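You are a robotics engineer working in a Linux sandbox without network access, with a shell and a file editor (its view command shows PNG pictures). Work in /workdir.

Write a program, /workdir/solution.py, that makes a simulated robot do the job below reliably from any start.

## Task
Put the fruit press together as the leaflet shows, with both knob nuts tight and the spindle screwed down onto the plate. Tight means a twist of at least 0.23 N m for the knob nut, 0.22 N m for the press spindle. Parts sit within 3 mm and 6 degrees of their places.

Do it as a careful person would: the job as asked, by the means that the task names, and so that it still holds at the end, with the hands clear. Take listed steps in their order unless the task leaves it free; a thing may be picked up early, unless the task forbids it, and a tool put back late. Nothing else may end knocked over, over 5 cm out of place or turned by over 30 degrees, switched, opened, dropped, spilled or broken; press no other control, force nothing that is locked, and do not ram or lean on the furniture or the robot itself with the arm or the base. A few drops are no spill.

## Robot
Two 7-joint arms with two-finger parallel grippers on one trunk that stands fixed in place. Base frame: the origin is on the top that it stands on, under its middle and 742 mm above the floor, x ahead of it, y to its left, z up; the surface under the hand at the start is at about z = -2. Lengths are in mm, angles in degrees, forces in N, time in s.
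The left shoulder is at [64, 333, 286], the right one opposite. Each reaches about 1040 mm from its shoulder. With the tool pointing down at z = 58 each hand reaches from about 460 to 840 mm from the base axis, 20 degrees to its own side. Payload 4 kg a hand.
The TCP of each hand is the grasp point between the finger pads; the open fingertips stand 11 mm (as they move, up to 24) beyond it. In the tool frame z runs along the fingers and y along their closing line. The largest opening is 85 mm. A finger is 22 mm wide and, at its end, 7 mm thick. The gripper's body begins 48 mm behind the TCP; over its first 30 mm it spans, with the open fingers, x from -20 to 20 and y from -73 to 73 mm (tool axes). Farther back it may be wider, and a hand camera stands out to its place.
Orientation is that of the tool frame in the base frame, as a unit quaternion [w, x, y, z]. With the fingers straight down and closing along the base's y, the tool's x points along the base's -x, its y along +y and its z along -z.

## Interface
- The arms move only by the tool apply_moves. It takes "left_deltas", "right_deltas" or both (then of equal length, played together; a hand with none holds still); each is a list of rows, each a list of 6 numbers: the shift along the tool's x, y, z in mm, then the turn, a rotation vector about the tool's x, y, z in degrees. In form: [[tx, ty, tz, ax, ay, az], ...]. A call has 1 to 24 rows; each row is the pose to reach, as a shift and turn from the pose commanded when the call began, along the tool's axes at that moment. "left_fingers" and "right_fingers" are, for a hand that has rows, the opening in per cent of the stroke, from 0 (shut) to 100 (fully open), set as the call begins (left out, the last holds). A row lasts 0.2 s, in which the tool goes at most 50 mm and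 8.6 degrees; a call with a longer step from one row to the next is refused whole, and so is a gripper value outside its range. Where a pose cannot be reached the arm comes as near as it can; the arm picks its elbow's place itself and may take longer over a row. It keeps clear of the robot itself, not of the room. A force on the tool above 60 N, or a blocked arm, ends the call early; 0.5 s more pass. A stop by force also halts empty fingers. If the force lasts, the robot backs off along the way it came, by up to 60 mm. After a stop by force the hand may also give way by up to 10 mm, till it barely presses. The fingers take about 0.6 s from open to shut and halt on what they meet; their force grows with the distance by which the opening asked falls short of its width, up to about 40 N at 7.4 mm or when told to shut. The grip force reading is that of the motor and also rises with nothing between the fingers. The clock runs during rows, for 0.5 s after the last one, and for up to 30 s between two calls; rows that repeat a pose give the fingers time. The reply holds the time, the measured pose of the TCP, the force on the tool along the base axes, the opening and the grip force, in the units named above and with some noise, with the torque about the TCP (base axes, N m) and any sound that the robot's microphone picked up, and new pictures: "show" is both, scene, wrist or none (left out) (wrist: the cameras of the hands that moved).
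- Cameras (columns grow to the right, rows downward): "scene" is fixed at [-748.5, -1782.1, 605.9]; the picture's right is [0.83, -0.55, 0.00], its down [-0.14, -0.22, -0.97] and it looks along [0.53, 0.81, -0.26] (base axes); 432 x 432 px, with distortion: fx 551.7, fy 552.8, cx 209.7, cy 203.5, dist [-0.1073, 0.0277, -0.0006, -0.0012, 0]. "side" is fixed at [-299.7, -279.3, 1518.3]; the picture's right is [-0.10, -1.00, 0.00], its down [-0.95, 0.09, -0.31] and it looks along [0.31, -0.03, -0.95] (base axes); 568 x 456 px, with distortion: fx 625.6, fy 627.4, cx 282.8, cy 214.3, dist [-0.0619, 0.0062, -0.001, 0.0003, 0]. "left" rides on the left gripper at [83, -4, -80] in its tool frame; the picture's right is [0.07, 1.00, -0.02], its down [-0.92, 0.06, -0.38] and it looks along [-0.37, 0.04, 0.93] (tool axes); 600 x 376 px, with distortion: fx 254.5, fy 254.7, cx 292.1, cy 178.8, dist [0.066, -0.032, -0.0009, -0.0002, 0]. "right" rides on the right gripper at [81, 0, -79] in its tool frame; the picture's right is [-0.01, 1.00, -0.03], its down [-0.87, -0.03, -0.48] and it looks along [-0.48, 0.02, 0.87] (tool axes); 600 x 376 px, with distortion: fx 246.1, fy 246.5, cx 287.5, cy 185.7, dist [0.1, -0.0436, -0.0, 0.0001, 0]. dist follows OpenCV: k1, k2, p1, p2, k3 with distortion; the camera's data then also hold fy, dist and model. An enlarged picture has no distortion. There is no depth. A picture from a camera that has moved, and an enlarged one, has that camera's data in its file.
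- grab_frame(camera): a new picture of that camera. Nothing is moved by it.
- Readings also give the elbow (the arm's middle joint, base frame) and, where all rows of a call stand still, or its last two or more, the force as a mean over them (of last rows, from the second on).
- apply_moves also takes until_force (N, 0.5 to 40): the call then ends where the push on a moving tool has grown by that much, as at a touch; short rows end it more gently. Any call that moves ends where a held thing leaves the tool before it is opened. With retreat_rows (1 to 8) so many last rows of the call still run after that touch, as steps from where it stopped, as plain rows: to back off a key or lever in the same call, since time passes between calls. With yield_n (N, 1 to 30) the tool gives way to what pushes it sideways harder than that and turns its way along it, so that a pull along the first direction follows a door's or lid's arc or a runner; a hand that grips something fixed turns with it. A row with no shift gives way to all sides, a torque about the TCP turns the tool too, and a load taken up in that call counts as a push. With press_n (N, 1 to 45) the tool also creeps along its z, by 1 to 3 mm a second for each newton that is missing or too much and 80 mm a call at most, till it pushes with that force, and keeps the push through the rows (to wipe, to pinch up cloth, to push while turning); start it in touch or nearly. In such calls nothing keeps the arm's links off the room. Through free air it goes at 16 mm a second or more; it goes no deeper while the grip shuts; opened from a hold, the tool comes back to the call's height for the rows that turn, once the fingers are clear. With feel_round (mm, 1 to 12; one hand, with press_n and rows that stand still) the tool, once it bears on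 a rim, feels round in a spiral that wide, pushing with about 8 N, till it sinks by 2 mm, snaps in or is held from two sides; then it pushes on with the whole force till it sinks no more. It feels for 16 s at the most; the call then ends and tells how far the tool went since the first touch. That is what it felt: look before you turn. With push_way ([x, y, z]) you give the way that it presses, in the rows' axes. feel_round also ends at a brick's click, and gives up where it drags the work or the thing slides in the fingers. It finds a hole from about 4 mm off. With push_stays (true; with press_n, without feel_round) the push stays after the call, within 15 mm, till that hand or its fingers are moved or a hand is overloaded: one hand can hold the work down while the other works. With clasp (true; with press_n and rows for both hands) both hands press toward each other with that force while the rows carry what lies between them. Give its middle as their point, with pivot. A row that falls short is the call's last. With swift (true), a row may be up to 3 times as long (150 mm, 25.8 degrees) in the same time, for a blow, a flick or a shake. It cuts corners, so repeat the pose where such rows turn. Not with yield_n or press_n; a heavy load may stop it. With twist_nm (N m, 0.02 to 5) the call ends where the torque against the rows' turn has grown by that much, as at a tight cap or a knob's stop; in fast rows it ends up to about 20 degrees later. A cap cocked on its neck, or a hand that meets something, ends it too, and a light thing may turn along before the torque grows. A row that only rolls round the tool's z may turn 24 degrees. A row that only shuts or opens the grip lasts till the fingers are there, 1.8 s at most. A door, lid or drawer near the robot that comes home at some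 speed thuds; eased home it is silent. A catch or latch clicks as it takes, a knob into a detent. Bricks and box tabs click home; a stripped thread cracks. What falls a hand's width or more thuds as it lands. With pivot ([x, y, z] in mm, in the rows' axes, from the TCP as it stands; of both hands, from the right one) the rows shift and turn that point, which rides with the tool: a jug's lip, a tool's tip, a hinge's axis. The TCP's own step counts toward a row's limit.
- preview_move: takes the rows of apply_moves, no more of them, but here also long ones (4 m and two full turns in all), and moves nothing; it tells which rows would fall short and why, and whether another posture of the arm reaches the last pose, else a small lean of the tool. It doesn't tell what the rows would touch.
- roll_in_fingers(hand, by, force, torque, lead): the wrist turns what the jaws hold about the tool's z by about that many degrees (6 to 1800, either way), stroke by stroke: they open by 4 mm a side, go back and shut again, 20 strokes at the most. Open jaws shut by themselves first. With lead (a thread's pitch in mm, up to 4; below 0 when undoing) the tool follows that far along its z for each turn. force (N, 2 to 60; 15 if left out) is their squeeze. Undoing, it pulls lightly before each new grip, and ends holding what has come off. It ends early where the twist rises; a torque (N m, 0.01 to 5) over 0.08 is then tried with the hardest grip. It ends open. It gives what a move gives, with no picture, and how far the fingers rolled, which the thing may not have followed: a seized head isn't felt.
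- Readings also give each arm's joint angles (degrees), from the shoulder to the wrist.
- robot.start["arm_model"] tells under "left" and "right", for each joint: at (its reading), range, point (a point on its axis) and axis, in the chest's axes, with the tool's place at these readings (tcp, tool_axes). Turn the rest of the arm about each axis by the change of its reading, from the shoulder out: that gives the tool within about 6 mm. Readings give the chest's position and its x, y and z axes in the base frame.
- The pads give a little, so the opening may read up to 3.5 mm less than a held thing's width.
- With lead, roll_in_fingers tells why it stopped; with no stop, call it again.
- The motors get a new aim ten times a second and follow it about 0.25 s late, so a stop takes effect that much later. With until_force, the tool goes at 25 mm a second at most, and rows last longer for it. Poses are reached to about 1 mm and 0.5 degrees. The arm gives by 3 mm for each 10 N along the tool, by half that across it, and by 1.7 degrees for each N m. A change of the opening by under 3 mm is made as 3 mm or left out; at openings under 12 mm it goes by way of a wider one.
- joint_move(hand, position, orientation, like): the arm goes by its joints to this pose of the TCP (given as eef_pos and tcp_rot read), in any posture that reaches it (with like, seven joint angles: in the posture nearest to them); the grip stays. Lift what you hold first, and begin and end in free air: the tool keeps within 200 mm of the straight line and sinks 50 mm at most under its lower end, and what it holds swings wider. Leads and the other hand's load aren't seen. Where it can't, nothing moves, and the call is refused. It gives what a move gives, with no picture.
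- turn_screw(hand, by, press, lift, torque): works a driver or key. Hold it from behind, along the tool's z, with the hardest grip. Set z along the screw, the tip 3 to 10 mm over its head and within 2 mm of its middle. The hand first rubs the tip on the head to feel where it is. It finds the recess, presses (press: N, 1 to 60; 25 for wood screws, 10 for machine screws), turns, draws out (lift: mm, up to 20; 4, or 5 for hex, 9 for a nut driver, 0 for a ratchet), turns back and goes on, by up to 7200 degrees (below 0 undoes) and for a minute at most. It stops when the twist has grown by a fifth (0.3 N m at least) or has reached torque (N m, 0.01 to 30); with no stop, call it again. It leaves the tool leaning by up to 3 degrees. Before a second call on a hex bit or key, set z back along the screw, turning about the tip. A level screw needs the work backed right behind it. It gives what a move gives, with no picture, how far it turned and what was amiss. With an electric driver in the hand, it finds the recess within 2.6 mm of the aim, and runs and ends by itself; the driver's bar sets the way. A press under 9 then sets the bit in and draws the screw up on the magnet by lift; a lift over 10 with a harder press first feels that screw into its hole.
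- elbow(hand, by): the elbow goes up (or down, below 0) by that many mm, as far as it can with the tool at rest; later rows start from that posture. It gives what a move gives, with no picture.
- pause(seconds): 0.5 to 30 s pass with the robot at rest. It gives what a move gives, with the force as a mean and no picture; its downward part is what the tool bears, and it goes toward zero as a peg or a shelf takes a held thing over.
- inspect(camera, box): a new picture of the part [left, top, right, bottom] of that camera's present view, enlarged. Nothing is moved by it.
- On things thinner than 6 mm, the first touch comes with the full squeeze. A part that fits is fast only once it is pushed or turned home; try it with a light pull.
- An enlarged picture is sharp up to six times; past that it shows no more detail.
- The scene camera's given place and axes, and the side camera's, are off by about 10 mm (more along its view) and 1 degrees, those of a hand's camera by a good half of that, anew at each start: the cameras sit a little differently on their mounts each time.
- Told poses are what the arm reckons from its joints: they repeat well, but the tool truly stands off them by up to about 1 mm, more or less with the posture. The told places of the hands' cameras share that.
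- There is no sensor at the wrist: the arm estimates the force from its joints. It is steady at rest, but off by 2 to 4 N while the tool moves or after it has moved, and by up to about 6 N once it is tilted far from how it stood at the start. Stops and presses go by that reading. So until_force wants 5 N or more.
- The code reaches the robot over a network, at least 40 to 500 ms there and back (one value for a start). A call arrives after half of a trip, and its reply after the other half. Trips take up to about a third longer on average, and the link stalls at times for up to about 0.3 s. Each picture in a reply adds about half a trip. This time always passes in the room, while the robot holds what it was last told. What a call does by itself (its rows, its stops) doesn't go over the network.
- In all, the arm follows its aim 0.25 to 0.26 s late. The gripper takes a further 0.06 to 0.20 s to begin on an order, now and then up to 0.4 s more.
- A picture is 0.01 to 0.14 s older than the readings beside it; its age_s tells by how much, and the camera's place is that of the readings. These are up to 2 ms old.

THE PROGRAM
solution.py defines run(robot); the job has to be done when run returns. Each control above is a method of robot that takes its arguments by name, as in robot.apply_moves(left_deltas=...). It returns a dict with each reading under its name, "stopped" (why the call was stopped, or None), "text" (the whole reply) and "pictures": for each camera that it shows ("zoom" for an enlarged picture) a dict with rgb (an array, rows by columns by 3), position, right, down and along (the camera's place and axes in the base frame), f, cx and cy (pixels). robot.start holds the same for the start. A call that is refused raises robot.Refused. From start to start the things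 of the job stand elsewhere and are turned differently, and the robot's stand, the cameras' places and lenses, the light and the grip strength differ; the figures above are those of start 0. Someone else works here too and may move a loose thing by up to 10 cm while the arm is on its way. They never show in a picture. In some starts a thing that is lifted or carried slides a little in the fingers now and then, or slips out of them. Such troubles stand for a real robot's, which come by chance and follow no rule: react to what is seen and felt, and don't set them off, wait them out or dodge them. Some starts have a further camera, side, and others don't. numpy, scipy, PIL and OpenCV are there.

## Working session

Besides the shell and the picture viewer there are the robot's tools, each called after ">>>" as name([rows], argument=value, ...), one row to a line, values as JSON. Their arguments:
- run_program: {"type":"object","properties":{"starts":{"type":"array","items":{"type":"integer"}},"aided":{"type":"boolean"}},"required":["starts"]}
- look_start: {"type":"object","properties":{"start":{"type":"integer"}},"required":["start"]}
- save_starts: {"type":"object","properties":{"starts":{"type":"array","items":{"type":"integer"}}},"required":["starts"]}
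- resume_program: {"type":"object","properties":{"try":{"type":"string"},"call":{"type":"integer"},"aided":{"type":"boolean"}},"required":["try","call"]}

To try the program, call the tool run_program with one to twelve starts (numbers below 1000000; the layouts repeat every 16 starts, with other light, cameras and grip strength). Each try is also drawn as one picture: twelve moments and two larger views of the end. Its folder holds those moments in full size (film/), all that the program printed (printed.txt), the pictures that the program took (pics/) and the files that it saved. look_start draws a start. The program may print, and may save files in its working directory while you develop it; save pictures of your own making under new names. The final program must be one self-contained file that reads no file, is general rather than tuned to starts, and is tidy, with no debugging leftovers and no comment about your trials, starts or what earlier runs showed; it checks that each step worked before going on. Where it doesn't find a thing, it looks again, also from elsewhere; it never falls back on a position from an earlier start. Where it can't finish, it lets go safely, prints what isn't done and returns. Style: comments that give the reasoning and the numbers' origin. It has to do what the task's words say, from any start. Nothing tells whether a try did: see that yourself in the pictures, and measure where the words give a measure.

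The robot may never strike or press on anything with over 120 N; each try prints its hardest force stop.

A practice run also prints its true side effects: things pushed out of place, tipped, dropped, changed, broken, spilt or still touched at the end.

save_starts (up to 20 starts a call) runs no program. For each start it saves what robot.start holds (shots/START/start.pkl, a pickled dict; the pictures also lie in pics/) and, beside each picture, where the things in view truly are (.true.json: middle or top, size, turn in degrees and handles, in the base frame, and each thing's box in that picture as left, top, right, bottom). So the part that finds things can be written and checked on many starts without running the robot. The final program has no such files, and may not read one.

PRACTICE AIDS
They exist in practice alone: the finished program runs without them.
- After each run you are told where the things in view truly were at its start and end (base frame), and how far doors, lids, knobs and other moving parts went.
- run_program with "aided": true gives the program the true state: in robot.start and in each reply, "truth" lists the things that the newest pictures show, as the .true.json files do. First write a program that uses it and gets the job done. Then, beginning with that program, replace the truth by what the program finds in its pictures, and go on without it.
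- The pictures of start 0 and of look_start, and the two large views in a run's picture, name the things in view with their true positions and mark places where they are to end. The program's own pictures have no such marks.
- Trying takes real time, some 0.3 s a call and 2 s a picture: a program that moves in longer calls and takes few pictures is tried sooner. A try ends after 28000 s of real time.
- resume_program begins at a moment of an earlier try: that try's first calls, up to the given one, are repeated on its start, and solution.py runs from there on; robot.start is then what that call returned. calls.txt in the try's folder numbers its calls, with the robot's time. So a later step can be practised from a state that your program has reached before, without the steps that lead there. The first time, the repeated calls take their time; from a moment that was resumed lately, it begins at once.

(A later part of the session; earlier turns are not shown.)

>>> run_program(starts=[2000,2001,2002,2003,2004,2005,2006,2007])

```text
start 2000: the program ran to its end; ended at 634 s after 326 calls; force stops 0; side effects: none; picture: runs/077_start2000/film.png
truly, at the start (base frame, mm): stave ring middle [200.0, -766.0, 9.0], turned -91.0 degrees; stave middle [139.0, -482.0, 57.0], turned 49.0 degrees; stave middle [109.0, -518.0, 57.0], turned 49.0 degrees; stave middle [78.0, -553.0, 57.0], turned 49.0 degrees; stave middle [48.0, -588.0, 57.0], turned 49.0 degrees; stave middle [183.0, -520.0, 57.0], turned -128.0 degrees; stave middle [152.0, -555.0, 57.0], turned -131.0 degrees; stave middle [122.0, -591.0, 57.0], turned -131.0 degrees; stave middle [92.0, -626.0, 57.0], turned -131.0 degrees; iron hoop middle [304.0, -48.0, 8.0], turned -105.0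 degrees; pressing plate middle [340.0, 133.0, 46.0], turned -63.0 degrees; cross beam middle [122.0, -67.0, 13.0], turned -95.0 degrees; knob nut middle [155.0, 217.0, 6.0], turned -84.0 degrees; knob nut middle [258.0, 179.0, 6.0], turned -114.0 degrees; press spindle middle [293.0, -550.0, 48.0], turned 132.0 degrees; leaflet middle [498.0, -239.0, 138.0], turned -90.0 degrees
truly, at the end (base frame, mm): stave ring middle [289.0, -290.0, 33.0], turned -93.0 degrees; stave middle [329.0, -292.0, 82.0], turned -94.0 degrees; stave middle [313.0, -328.0, 82.0], turned -139.0 degrees; stave middle [373.0, -472.0, 5.0], turned 33.0 degrees; stave middle [276.0, -341.0, 82.0], turned 176.0 degrees; stave middle [317.0, -255.0, 82.0], turned -49.0 degrees; stave middle [244.0, -251.0, 82.0], turned 42.0 degrees; stave middle [228.0, -286.0, 82.0], turned 86.0 degrees; stave middle [282.0, -238.0, 82.0], turned -4.0 degrees; iron hoop middle [304.0, -48.0, 8.0], turned -105.0 degrees; pressing plate middle [340.0, 133.0, 46.0], turned -63.0 degrees; cross beam middle [122.0, -67.0, 13.0], turned -95.0 degrees; knob nut middle [155.0, 217.0, 6.0], turned -84.0 degrees; knob nut middle [258.0, 179.0, 6.0], turned -114.0 degrees; press spindle middle [293.0, -550.0, 48.0], turned 132.0 degrees; spindle block middle [293.0, -550.0, 18.0], turned -88.0 degrees
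Trouble with stave 6: the stave slipped out of the fingers
Trouble with stave 8: no grip would stand the stave up
Trouble with stave 8: no grip would stand the stave up
Trouble with stave 8: no grip would stand the stave up
Trouble with stave 8: no grip would stand the stave up
Trouble with stave 8: no grip would stand the stave up
Trouble with stave 8: no grip would stand the stave up
Not done: stave 8, the hoop, the plate, the beam, knob nut 1, knob nut 2, the spindle

start 2001: the program ran to its end; ended at 1844 s after 1115 calls; force stops 0; side effects: none; picture: runs/077_start2001/film.png
truly, at the start (base frame, mm): stave ring middle [388.0, 478.0, 9.0], turned -101.0 degrees; stave middle [185.0, 157.0, 60.0], turned 84.0 degrees; stave middle [180.0, 108.0, 60.0], turned 84.0 degrees; stave middle [174.0, 58.0, 60.0], turned 84.0 degrees; stave middle [169.0, 8.0, 60.0], turned 84.0 degrees; stave middle [247.0, 151.0, 60.0], turned -93.0 degrees; stave middle [242.0, 101.0, 60.0], turned -96.0 degrees; stave middle [236.0, 51.0, 60.0], turned -96.0 degrees; stave middle [231.0, 2.0, 60.0], turned -96.0 degrees; iron hoop middle [260.0, -170.0, 9.0], turned -117.0 degrees; pressing plate middle [465.0, 614.0, 49.0], turned -110.0 degrees; cross beam middle [213.0, 472.0, 13.0], turned -93.0 degrees; knob nut middle [272.0, 742.0, 7.0], turned -132.0 degrees; knob nut middle [356.0, 618.0, 7.0], turned -106.0 degrees; press spindle middle [447.0, -36.0, 51.0], turned 121.0 degrees; spindle block middle [447.0, -35.0, 18.0], turned -115.0 degrees
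truly, at the end (base frame, mm): stave ring middle [405.0, 221.0, 35.0], turned -100.0 degrees; stave middle [340.0, 233.0, 87.0], turned 80.0 degrees; stave middle [349.0, 191.0, 87.0], turned 125.0 degrees; stave middle [425.0, 178.0, 87.0], turned -146.0 degrees; stave middle [384.0, 169.0, 87.0], turned 170.0 degrees; stave middle [448.0, 213.0, 87.0], turned -100.0 degrees; stave middle [439.0, 254.0, 87.0], turned -55.0 degrees; stave middle [363.0, 268.0, 87.0], turned 34.0 degrees; stave middle [403.0, 278.0, 87.0], turned -10.0 degrees; iron hoop middle [394.0, 224.0, 124.0], turned -69.0 degrees; pressing plate middle [393.0, 223.0, 98.0], turned -174.0 degrees; cross beam middle [394.0, 224.0, 181.0], turned -101.0 degrees; knob nut middle [413.0, 324.0, 198.0], turned 23.0 degrees; knob nut middle [375.0, 122.0, 198.0], turned 37.0 degrees; press spindle middle [394.0, 224.0, 197.0], turned 150.0 degrees; leaflet middle [697.0, 228.0, 133.0], turned -92.0 degrees
Trouble with the plate: the plate doesn't stay in the basket's middle
The knob nut is tight at 0.82 N m.
The knob nut is tight at 0.66 N m.
The press spindle is tight at 0.50 N m.
The press is put together and tight.

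start 2002: the program ran to its end; ended at 2059 s after 1069 calls; force stops 0; side effects: none; picture: runs/077_start2002/film.png
truly, at the start (base frame, mm): stave ring middle [361.0, 482.0, 10.0], turned -93.0 degrees; stave middle [199.0, 136.0, 59.0], turned 47.0 degrees; stave middle [166.0, 101.0, 59.0], turned 47.0 degrees; stave middle [133.0, 66.0, 59.0], turned 50.0 degrees; stave middle [100.0, 31.0, 59.0], turned 42.0 degrees; stave middle [242.0, 95.0, 59.0], turned -133.0 degrees; stave middle [209.0, 60.0, 59.0], turned -133.0 degrees; stave middle [176.0, 25.0, 59.0], turned -133.0 degrees; stave middle [144.0, -10.0, 59.0], turned -133.0 degrees; iron hoop middle [334.0, -195.0, 9.0], turned -114.0 degrees; pressing plate middle [521.0, 636.0, 48.0], turned -102.0 degrees; cross beam middle [194.0, 442.0, 14.0], turned -97.0 degrees; knob nut middle [238.0, 705.0, 8.0], turned -90.0 degrees; knob nut middle [430.0, 670.0, 8.0], turned -83.0 degrees; press spindle middle [498.0, -45.0, 51.0], turned 33.0 degrees; spindle block middle [498.0, -45.0, 19.0], turned -115.0 degrees
truly, at the end (base frame, mm): stave ring middle [397.0, 212.0, 35.0], turned -99.0 degrees; stave middle [394.0, 267.0, 85.0], turned -9.0 degrees; stave middle [356.0, 256.0, 85.0], turned 37.0 degrees; stave middle [334.0, 222.0, 85.0], turned 81.0 degrees; stave middle [343.0, 183.0, 85.0], turned 126.0 degrees; stave middle [418.0, 171.0, 85.0], turned -142.0 degrees; stave middle [429.0, 245.0, 85.0], turned -53.0 degrees; stave middle [439.0, 206.0, 85.0], turned -99.0 degrees; stave middle [379.0, 162.0, 85.0], turned 171.0 degrees; iron hoop middle [387.0, 214.0, 121.0], turned -60.0 degrees; pressing plate middle [387.0, 214.0, 95.0], turned -88.0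 degrees; cross beam middle [386.0, 214.0, 175.0], turned 81.0 degrees; knob nut middle [370.0, 117.0, 191.0], turned 163.0 degrees; knob nut middle [401.0, 312.0, 191.0], turned -174.0 degrees; press spindle middle [386.0, 214.0, 191.0], turned 137.0 degrees; leaflet middle [709.0, 259.0, 126.0], turned -98.0 degrees
Trouble with the stave ring: the stave ring has to be looked for
The knob nut is tight at 0.57 N m.
The knob nut is tight at 0.63 N m.
The press spindle is tight at 0.35 N m.
The press is put together and tight.

start 2003: the program ran to its end; ended at 2749 s after 1288 calls; force stops 0; side effects: none; picture: runs/077_start2003/film.png
truly, at the start (base frame, mm): stave ring middle [328.0, 536.0, 8.0], turned -80.0 degrees; stave middle [126.0, 158.0, 59.0], turned 90.0 degrees; stave middle [126.0, 109.0, 59.0], turned 90.0 degrees; stave middle [126.0, 60.0, 59.0], turned 90.0 degrees; stave middle [125.0, 12.0, 59.0], turned 90.0 degrees; stave middle [187.0, 158.0, 59.0], turned -91.0 degrees; stave middle [187.0, 109.0, 59.0], turned -90.0 degrees; stave middle [187.0, 60.0, 59.0], turned -90.0 degrees; stave middle [186.0, 11.0, 59.0], turned -90.0 degrees; iron hoop middle [198.0, -107.0, 8.0], turned -79.0 degrees; pressing plate middle [388.0, 660.0, 47.0], turned -96.0 degrees; cross beam middle [120.0, 592.0, 13.0], turned -99.0 degrees; knob nut middle [199.0, 781.0, 6.0], turned -71.0 degrees; knob nut middle [311.0, 777.0, 6.0], turned -99.0 degrees; press spindle middle [468.0, 46.0, 50.0], turned 52.0 degrees; spindle block middle [468.0, 46.0, 17.0], turned -77.0 degrees
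truly, at the end (base frame, mm): stave ring middle [355.0, 281.0, 34.0], turned -93.0 degrees; stave middle [291.0, 285.0, 85.0], turned 86.0 degrees; stave middle [170.0, 12.0, 26.0], turned -8.0 degrees; stave middle [380.0, 241.0, 85.0], turned -139.0 degrees; stave middle [341.0, 227.0, 85.0], turned 176.0 degrees; stave middle [398.0, 278.0, 85.0], turned -93.0 degrees; stave middle [385.0, 317.0, 85.0], turned -49.0 degrees; stave middle [309.0, 322.0, 85.0], turned 41.0 degrees; stave middle [348.0, 336.0, 85.0], turned -5.0 degrees; iron hoop middle [198.0, -107.0, 8.0], turned -79.0 degrees; pressing plate middle [388.0, 660.0, 47.0], turned -96.0 degrees; cross beam middle [120.0, 592.0, 13.0], turned -99.0 degrees; knob nut middle [199.0, 781.0, 6.0], turned -71.0 degrees; knob nut middle [311.0, 777.0, 6.0], turned -99.0 degrees; press spindle middle [468.0, 46.0, 50.0], turned 52.0 degrees
Trouble with stave 8: the stave slipped out of the fingers
Trouble with stave 8: the stave is nowhere to be seen
Trouble with stave 8: the stave is nowhere to be seen
Trouble with stave 8: the stave is nowhere to be seen
Trouble with stave 8: the stave is nowhere to be seen
Trouble with stave 8: the stave is nowhere to be seen
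Not done: stave 8, the hoop, the plate, the beam, knob nut 1, knob nut 2, the spindle

start 2004: the program ran to its end; ended at 1848 s after 998 calls; force stops 0; side effects: none; picture: runs/077_start2004/film.png
truly, at the start (base frame, mm): stave ring middle [606.0, -631.0, 10.0], turned -62.0 degrees; stave middle [197.0, -514.0, 60.0], turned 131.0 degrees; stave middle [228.0, -550.0, 60.0], turned 131.0 degrees; stave middle [259.0, -586.0, 60.0], turned 131.0 degrees; stave middle [291.0, -622.0, 60.0], turned 131.0 degrees; stave middle [242.0, -475.0, 60.0], turned -49.0 degrees; stave middle [273.0, -511.0, 60.0], turned -49.0 degrees; stave middle [305.0, -547.0, 60.0], turned -49.0 degrees; stave middle [336.0, -584.0, 60.0], turned -49.0 degrees; iron hoop middle [247.0, -42.0, 10.0], turned -10.0 degrees; pressing plate middle [146.0, 89.0, 49.0], turned -25.0 degrees; cross beam middle [121.0, -203.0, 15.0], turned -50.0 degrees; knob nut middle [115.0, -4.0, 8.0], turned -67.0 degrees; knob nut middle [69.0, 43.0, 8.0], turned -64.0 degrees; press spindle middle [538.0, -379.0, 51.0], turned 144.0 degrees; leaflet middle [560.0, -97.0, 125.0], turned -44.0 degrees
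truly, at the end (base frame, mm): stave ring middle [336.0, -254.0, 35.0], turned -55.0 degrees; stave middle [379.0, -270.0, 85.0], turned -101.0 degrees; stave middle [318.0, -312.0, 85.0], turned 170.0 degrees; stave middle [284.0, -290.0, 85.0], turned 125.0 degrees; stave middle [357.0, -303.0, 85.0], turned -145.0 degrees; stave middle [371.0, -230.0, 85.0], turned -55.0 degrees; stave middle [337.0, -208.0, 85.0], turned -10.0 degrees; stave middle [276.0, -251.0, 85.0], turned 79.0 degrees; stave middle [298.0, -217.0, 85.0], turned 36.0 degrees; iron hoop middle [327.0, -259.0, 121.0], turned -72.0 degrees; pressing plate middle [327.0, -260.0, 95.0], turned -95.0 degrees; cross beam middle [328.0, -260.0, 175.0], turned 125.0 degrees; knob nut middle [383.0, -341.0, 191.0], turned -83.0 degrees; knob nut middle [271.0, -179.0, 191.0], turned -100.0 degrees; press spindle middle [328.0, -260.0, 191.0], turned 2.0 degrees; leaflet middle [560.0, -97.0, 125.0], turned -44.0 degrees
The knob nut is tight at 0.62 N m.
The knob nut is tight at 0.59 N m.
The press spindle is tight at 0.42 N m.
The press is put together and tight.

start 2005: the program ran to its end; ended at 2028 s after 1123 calls; force stops 0; side effects: none; picture: runs/077_start2005/film.png
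truly, at the start (base frame, mm): stave ring middle [270.0, -593.0, 3.0], turned -67.0 degrees; stave middle [183.0, -312.0, 52.0], turned 97.0 degrees; stave middle [189.0, -359.0, 52.0], turned 99.0 degrees; stave middle [195.0, -407.0, 52.0], turned 97.0 degrees; stave middle [200.0, -455.0, 52.0], turned 97.0 degrees; stave middle [242.0, -304.0, 52.0], turned -83.0 degrees; stave middle [248.0, -352.0, 52.0], turned -83.0 degrees; stave middle [254.0, -399.0, 52.0], turned -83.0 degrees; stave middle [260.0, -447.0, 52.0], turned -83.0 degrees; iron hoop middle [329.0, 95.0, 2.0], turned -63.0 degrees; pressing plate middle [505.0, -349.0, 41.0], turned -81.0 degrees; cross beam middle [149.0, 52.0, 7.0], turned -65.0 degrees; knob nut middle [146.0, 295.0, 0.0], turned -95.0 degrees; knob nut middle [226.0, 196.0, 0.0], turned -85.0 degrees; press spindle middle [300.0, 255.0, 43.0], turned -97.0 degrees; leaflet middle [573.0, -2.0, 129.0], turned -72.0 degrees
truly, at the end (base frame, mm): stave ring middle [383.0, -119.0, 28.0], turned -78.0 degrees; stave middle [384.0, -173.0, 78.0], turned -169.0 degrees; stave middle [362.0, -69.0, 78.0], turned 12.0 degrees; stave middle [424.0, -110.0, 78.0], turned -79.0 degrees; stave middle [344.0, -165.0, 78.0], turned 147.0 degrees; stave middle [417.0, -150.0, 78.0], turned -124.0 degrees; stave middle [321.0, -132.0, 78.0], turned 102.0 degrees; stave middle [401.0, -76.0, 78.0], turned -34.0 degrees; stave middle [329.0, -92.0, 78.0], turned 57.0 degrees; iron hoop middle [371.0, -121.0, 114.0], turned -88.0 degrees; pressing plate middle [373.0, -121.0, 88.0], turned -58.0 degrees; cross beam middle [372.0, -120.0, 168.0], turned -78.0 degrees; knob nut middle [352.0, -24.0, 185.0], turned 117.0 degrees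; knob nut middle [392.0, -218.0, 185.0], turned -46.0 degrees; press spindle middle [372.0, -120.0, 184.0], turned 52.0 degrees; leaflet middle [573.0, -2.0, 129.0], turned -72.0 degrees
The knob nut is tight at 0.56 N m.
The knob nut is tight at 0.52 N m.
The press spindle is tight at 0.41 N m.
The press is put together and tight.

start 2006: the program ran to its end; ended at 1992 s after 980 calls; force stops 0; side effects: none; picture: runs/077_start2006/film.png
truly, at the start (base frame, mm): stave ring middle [257.0, 508.0, 1.0], turned -121.0 degrees; stave middle [154.0, 137.0, 50.0], turned 99.0 degrees; stave middle [161.0, 90.0, 50.0], turned 98.0 degrees; stave middle [168.0, 43.0, 50.0], turned 98.0 degrees; stave middle [175.0, -4.0, 50.0], turned 98.0 degrees; stave middle [213.0, 145.0, 50.0], turned -82.0 degrees; stave middle [219.0, 98.0, 50.0], turned -82.0 degrees; stave middle [226.0, 52.0, 50.0], turned -82.0 degrees; stave middle [233.0, 5.0, 50.0], turned -82.0 degrees; iron hoop middle [219.0, -133.0, 0.0], turned -80.0 degrees; pressing plate middle [452.0, 149.0, 39.0], turned -103.0 degrees; cross beam middle [66.0, 529.0, 5.0], turned -72.0 degrees; knob nut middle [154.0, 655.0, -1.0], turned -85.0 degrees; knob nut middle [195.0, 814.0, -1.0], turned -88.0 degrees; press spindle middle [364.0, 757.0, 41.0], turned 106.0 degrees; stave rack middle [194.0, 71.0, 0.0], turned -82.0 degrees
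truly, at the end (base frame, mm): stave ring middle [330.0, 329.0, 26.0], turned -87.0 degrees; stave middle [268.0, 325.0, 75.0], turned 94.0 degrees; stave middle [285.0, 289.0, 75.0], turned 140.0 degrees; stave middle [358.0, 293.0, 75.0], turned -132.0 degrees; stave middle [323.0, 276.0, 75.0], turned -177.0 degrees; stave middle [317.0, 380.0, 75.0], turned 3.0 degrees; stave middle [372.0, 331.0, 75.0], turned -88.0 degrees; stave middle [355.0, 367.0, 75.0], turned -43.0 degrees; stave middle [281.0, 363.0, 75.0], turned 49.0 degrees; iron hoop middle [319.0, 328.0, 110.0], turned -13.0 degrees; pressing plate middle [319.0, 329.0, 85.0], turned -79.0 degrees; cross beam middle [319.0, 329.0, 164.0], turned 93.0 degrees; knob nut middle [325.0, 232.0, 180.0], turned 37.0 degrees; knob nut middle [313.0, 426.0, 180.0], turned 70.0 degrees; press spindle middle [319.0, 329.0, 180.0], turned -106.0 degrees; leaflet middle [635.0, 308.0, 118.0], turned -86.0 degrees
Trouble with knob nut 1: the knob nut slipped out of the fingers
The knob nut is tight at 0.55 N m.
The knob nut is tight at 0.56 N m.
The press spindle is tight at 0.48 N m.
The press is put together and tight.

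start 2007: the program ran to its end; ended at 1542 s after 890 calls; force stops 0; side effects: none; picture: runs/077_start2007/film.png
truly, at the start (base frame, mm): stave ring middle [352.0, 54.0, 9.0], turned -104.0 degrees; stave middle [177.0, -310.0, 58.0], turned 141.0 degrees; stave middle [214.0, -340.0, 58.0], turned 141.0 degrees; stave middle [250.0, -370.0, 58.0], turned 141.0 degrees; stave middle [287.0, -400.0, 58.0], turned 141.0 degrees; stave middle [214.0, -264.0, 58.0], turned -39.0 degrees; stave middle [251.0, -294.0, 58.0], turned -39.0 degrees; stave middle [288.0, -324.0, 58.0], turned -39.0 degrees; stave middle [325.0, -354.0, 58.0], turned -39.0 degrees; iron hoop middle [323.0, -559.0, 9.0], turned -64.0 degrees; pressing plate middle [318.0, 266.0, 47.0], turned -96.0 degrees; cross beam middle [126.0, -34.0, 13.0], turned -69.0 degrees; knob nut middle [136.0, 201.0, 7.0], turned -50.0 degrees; knob nut middle [188.0, 212.0, 7.0], turned -121.0 degrees; press spindle middle [441.0, -430.0, 49.0], turned -33.0 degrees; leaflet middle [632.0, -96.0, 136.0], turned -79.0 degrees
truly, at the end (base frame, mm): stave ring middle [395.0, -156.0, 34.0], turned -81.0 degrees; stave middle [394.0, -209.0, 83.0], turned -171.0 degrees; stave middle [437.0, -149.0, 83.0], turned -81.0 degrees; stave middle [428.0, -188.0, 83.0], turned -126.0 degrees; stave middle [354.0, -201.0, 83.0], turned 144.0 degrees; stave middle [377.0, -106.0, 83.0], turned 10.0 degrees; stave middle [333.0, -166.0, 83.0], turned 99.0 degrees; stave middle [415.0, -115.0, 83.0], turned -35.0 degrees; stave middle [342.0, -127.0, 83.0], turned 54.0 degrees; iron hoop middle [385.0, -159.0, 119.0], turned 4.0 degrees; pressing plate middle [386.0, -157.0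, 93.0], turned -176.0 degrees; cross beam middle [386.0, -157.0, 173.0], turned -80.0 degrees; knob nut middle [368.0, -61.0, 189.0], turned 39.0 degrees; knob nut middle [401.0, -254.0, 189.0], turned -50.0 degrees; press spindle middle [386.0, -157.0, 188.0], turned 21.0 degrees; leaflet middle [632.0, -96.0, 136.0], turned -79.0 degrees
The knob nut is tight at 0.58 N m.
The knob nut is tight at 0.60 N m.
The press spindle is tight at 0.40 N m.
The press is put together and tight.
```

```bash
cd /workdir && ls && wc -l src/* && ls runs/077_start2000 runs/077_start2003 && cat runs/077_start2000/printed.txt && cat runs/077_start2003/printed.txt
```

```text
__pycache__
dev
e.py
ed.py
final1.py
mk.sh
mont.py
pics
runs
shots
solution.py
src
src_bak1
src_bak2
src_bak3
src_bak4
src_bak5
start0
truth.py
v
   105 src/10_geometry.py
    81 src/20_view.py
   146 src/30_edges.py
    81 src/40_search.py
    57 src/50_hand.py
   412 src/60_things.py
   240 src/70_arm.py
   417 src/80_bench.py
   643 src/90_job.py
  2182 total
runs/077_start2000:
calls.txt
film
film.png
pics
printed.txt
solution.py

runs/077_start2003:
calls.txt
film
film.png
pics
printed.txt
solution.py
Trouble with stave 6: the stave slipped out of the fingers
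Trouble with stave 8: no grip would stand the stave up
Trouble with stave 8: no grip would stand the stave up
Trouble with stave 8: no grip would stand the stave up
Trouble with stave 8: no grip would stand the stave up
Trouble with stave 8: no grip would stand the stave up
Trouble with stave 8: no grip would stand the stave up
Not done: stave 8, the hoop, the plate, the beam, knob nut 1, knob nut 2, the spindle
Trouble with stave 8: the stave slipped out of the fingers
Trouble with stave 8: the stave is nowhere to be seen
Trouble with stave 8: the stave is nowhere to be seen
Trouble with stave 8: the stave is nowhere to be seen
Trouble with stave 8: the stave is nowhere to be seen
Trouble with stave 8: the stave is nowhere to be seen
Not done: stave 8, the hoop, the plate, the beam, knob nut 1, knob nut 2, the spindle
```

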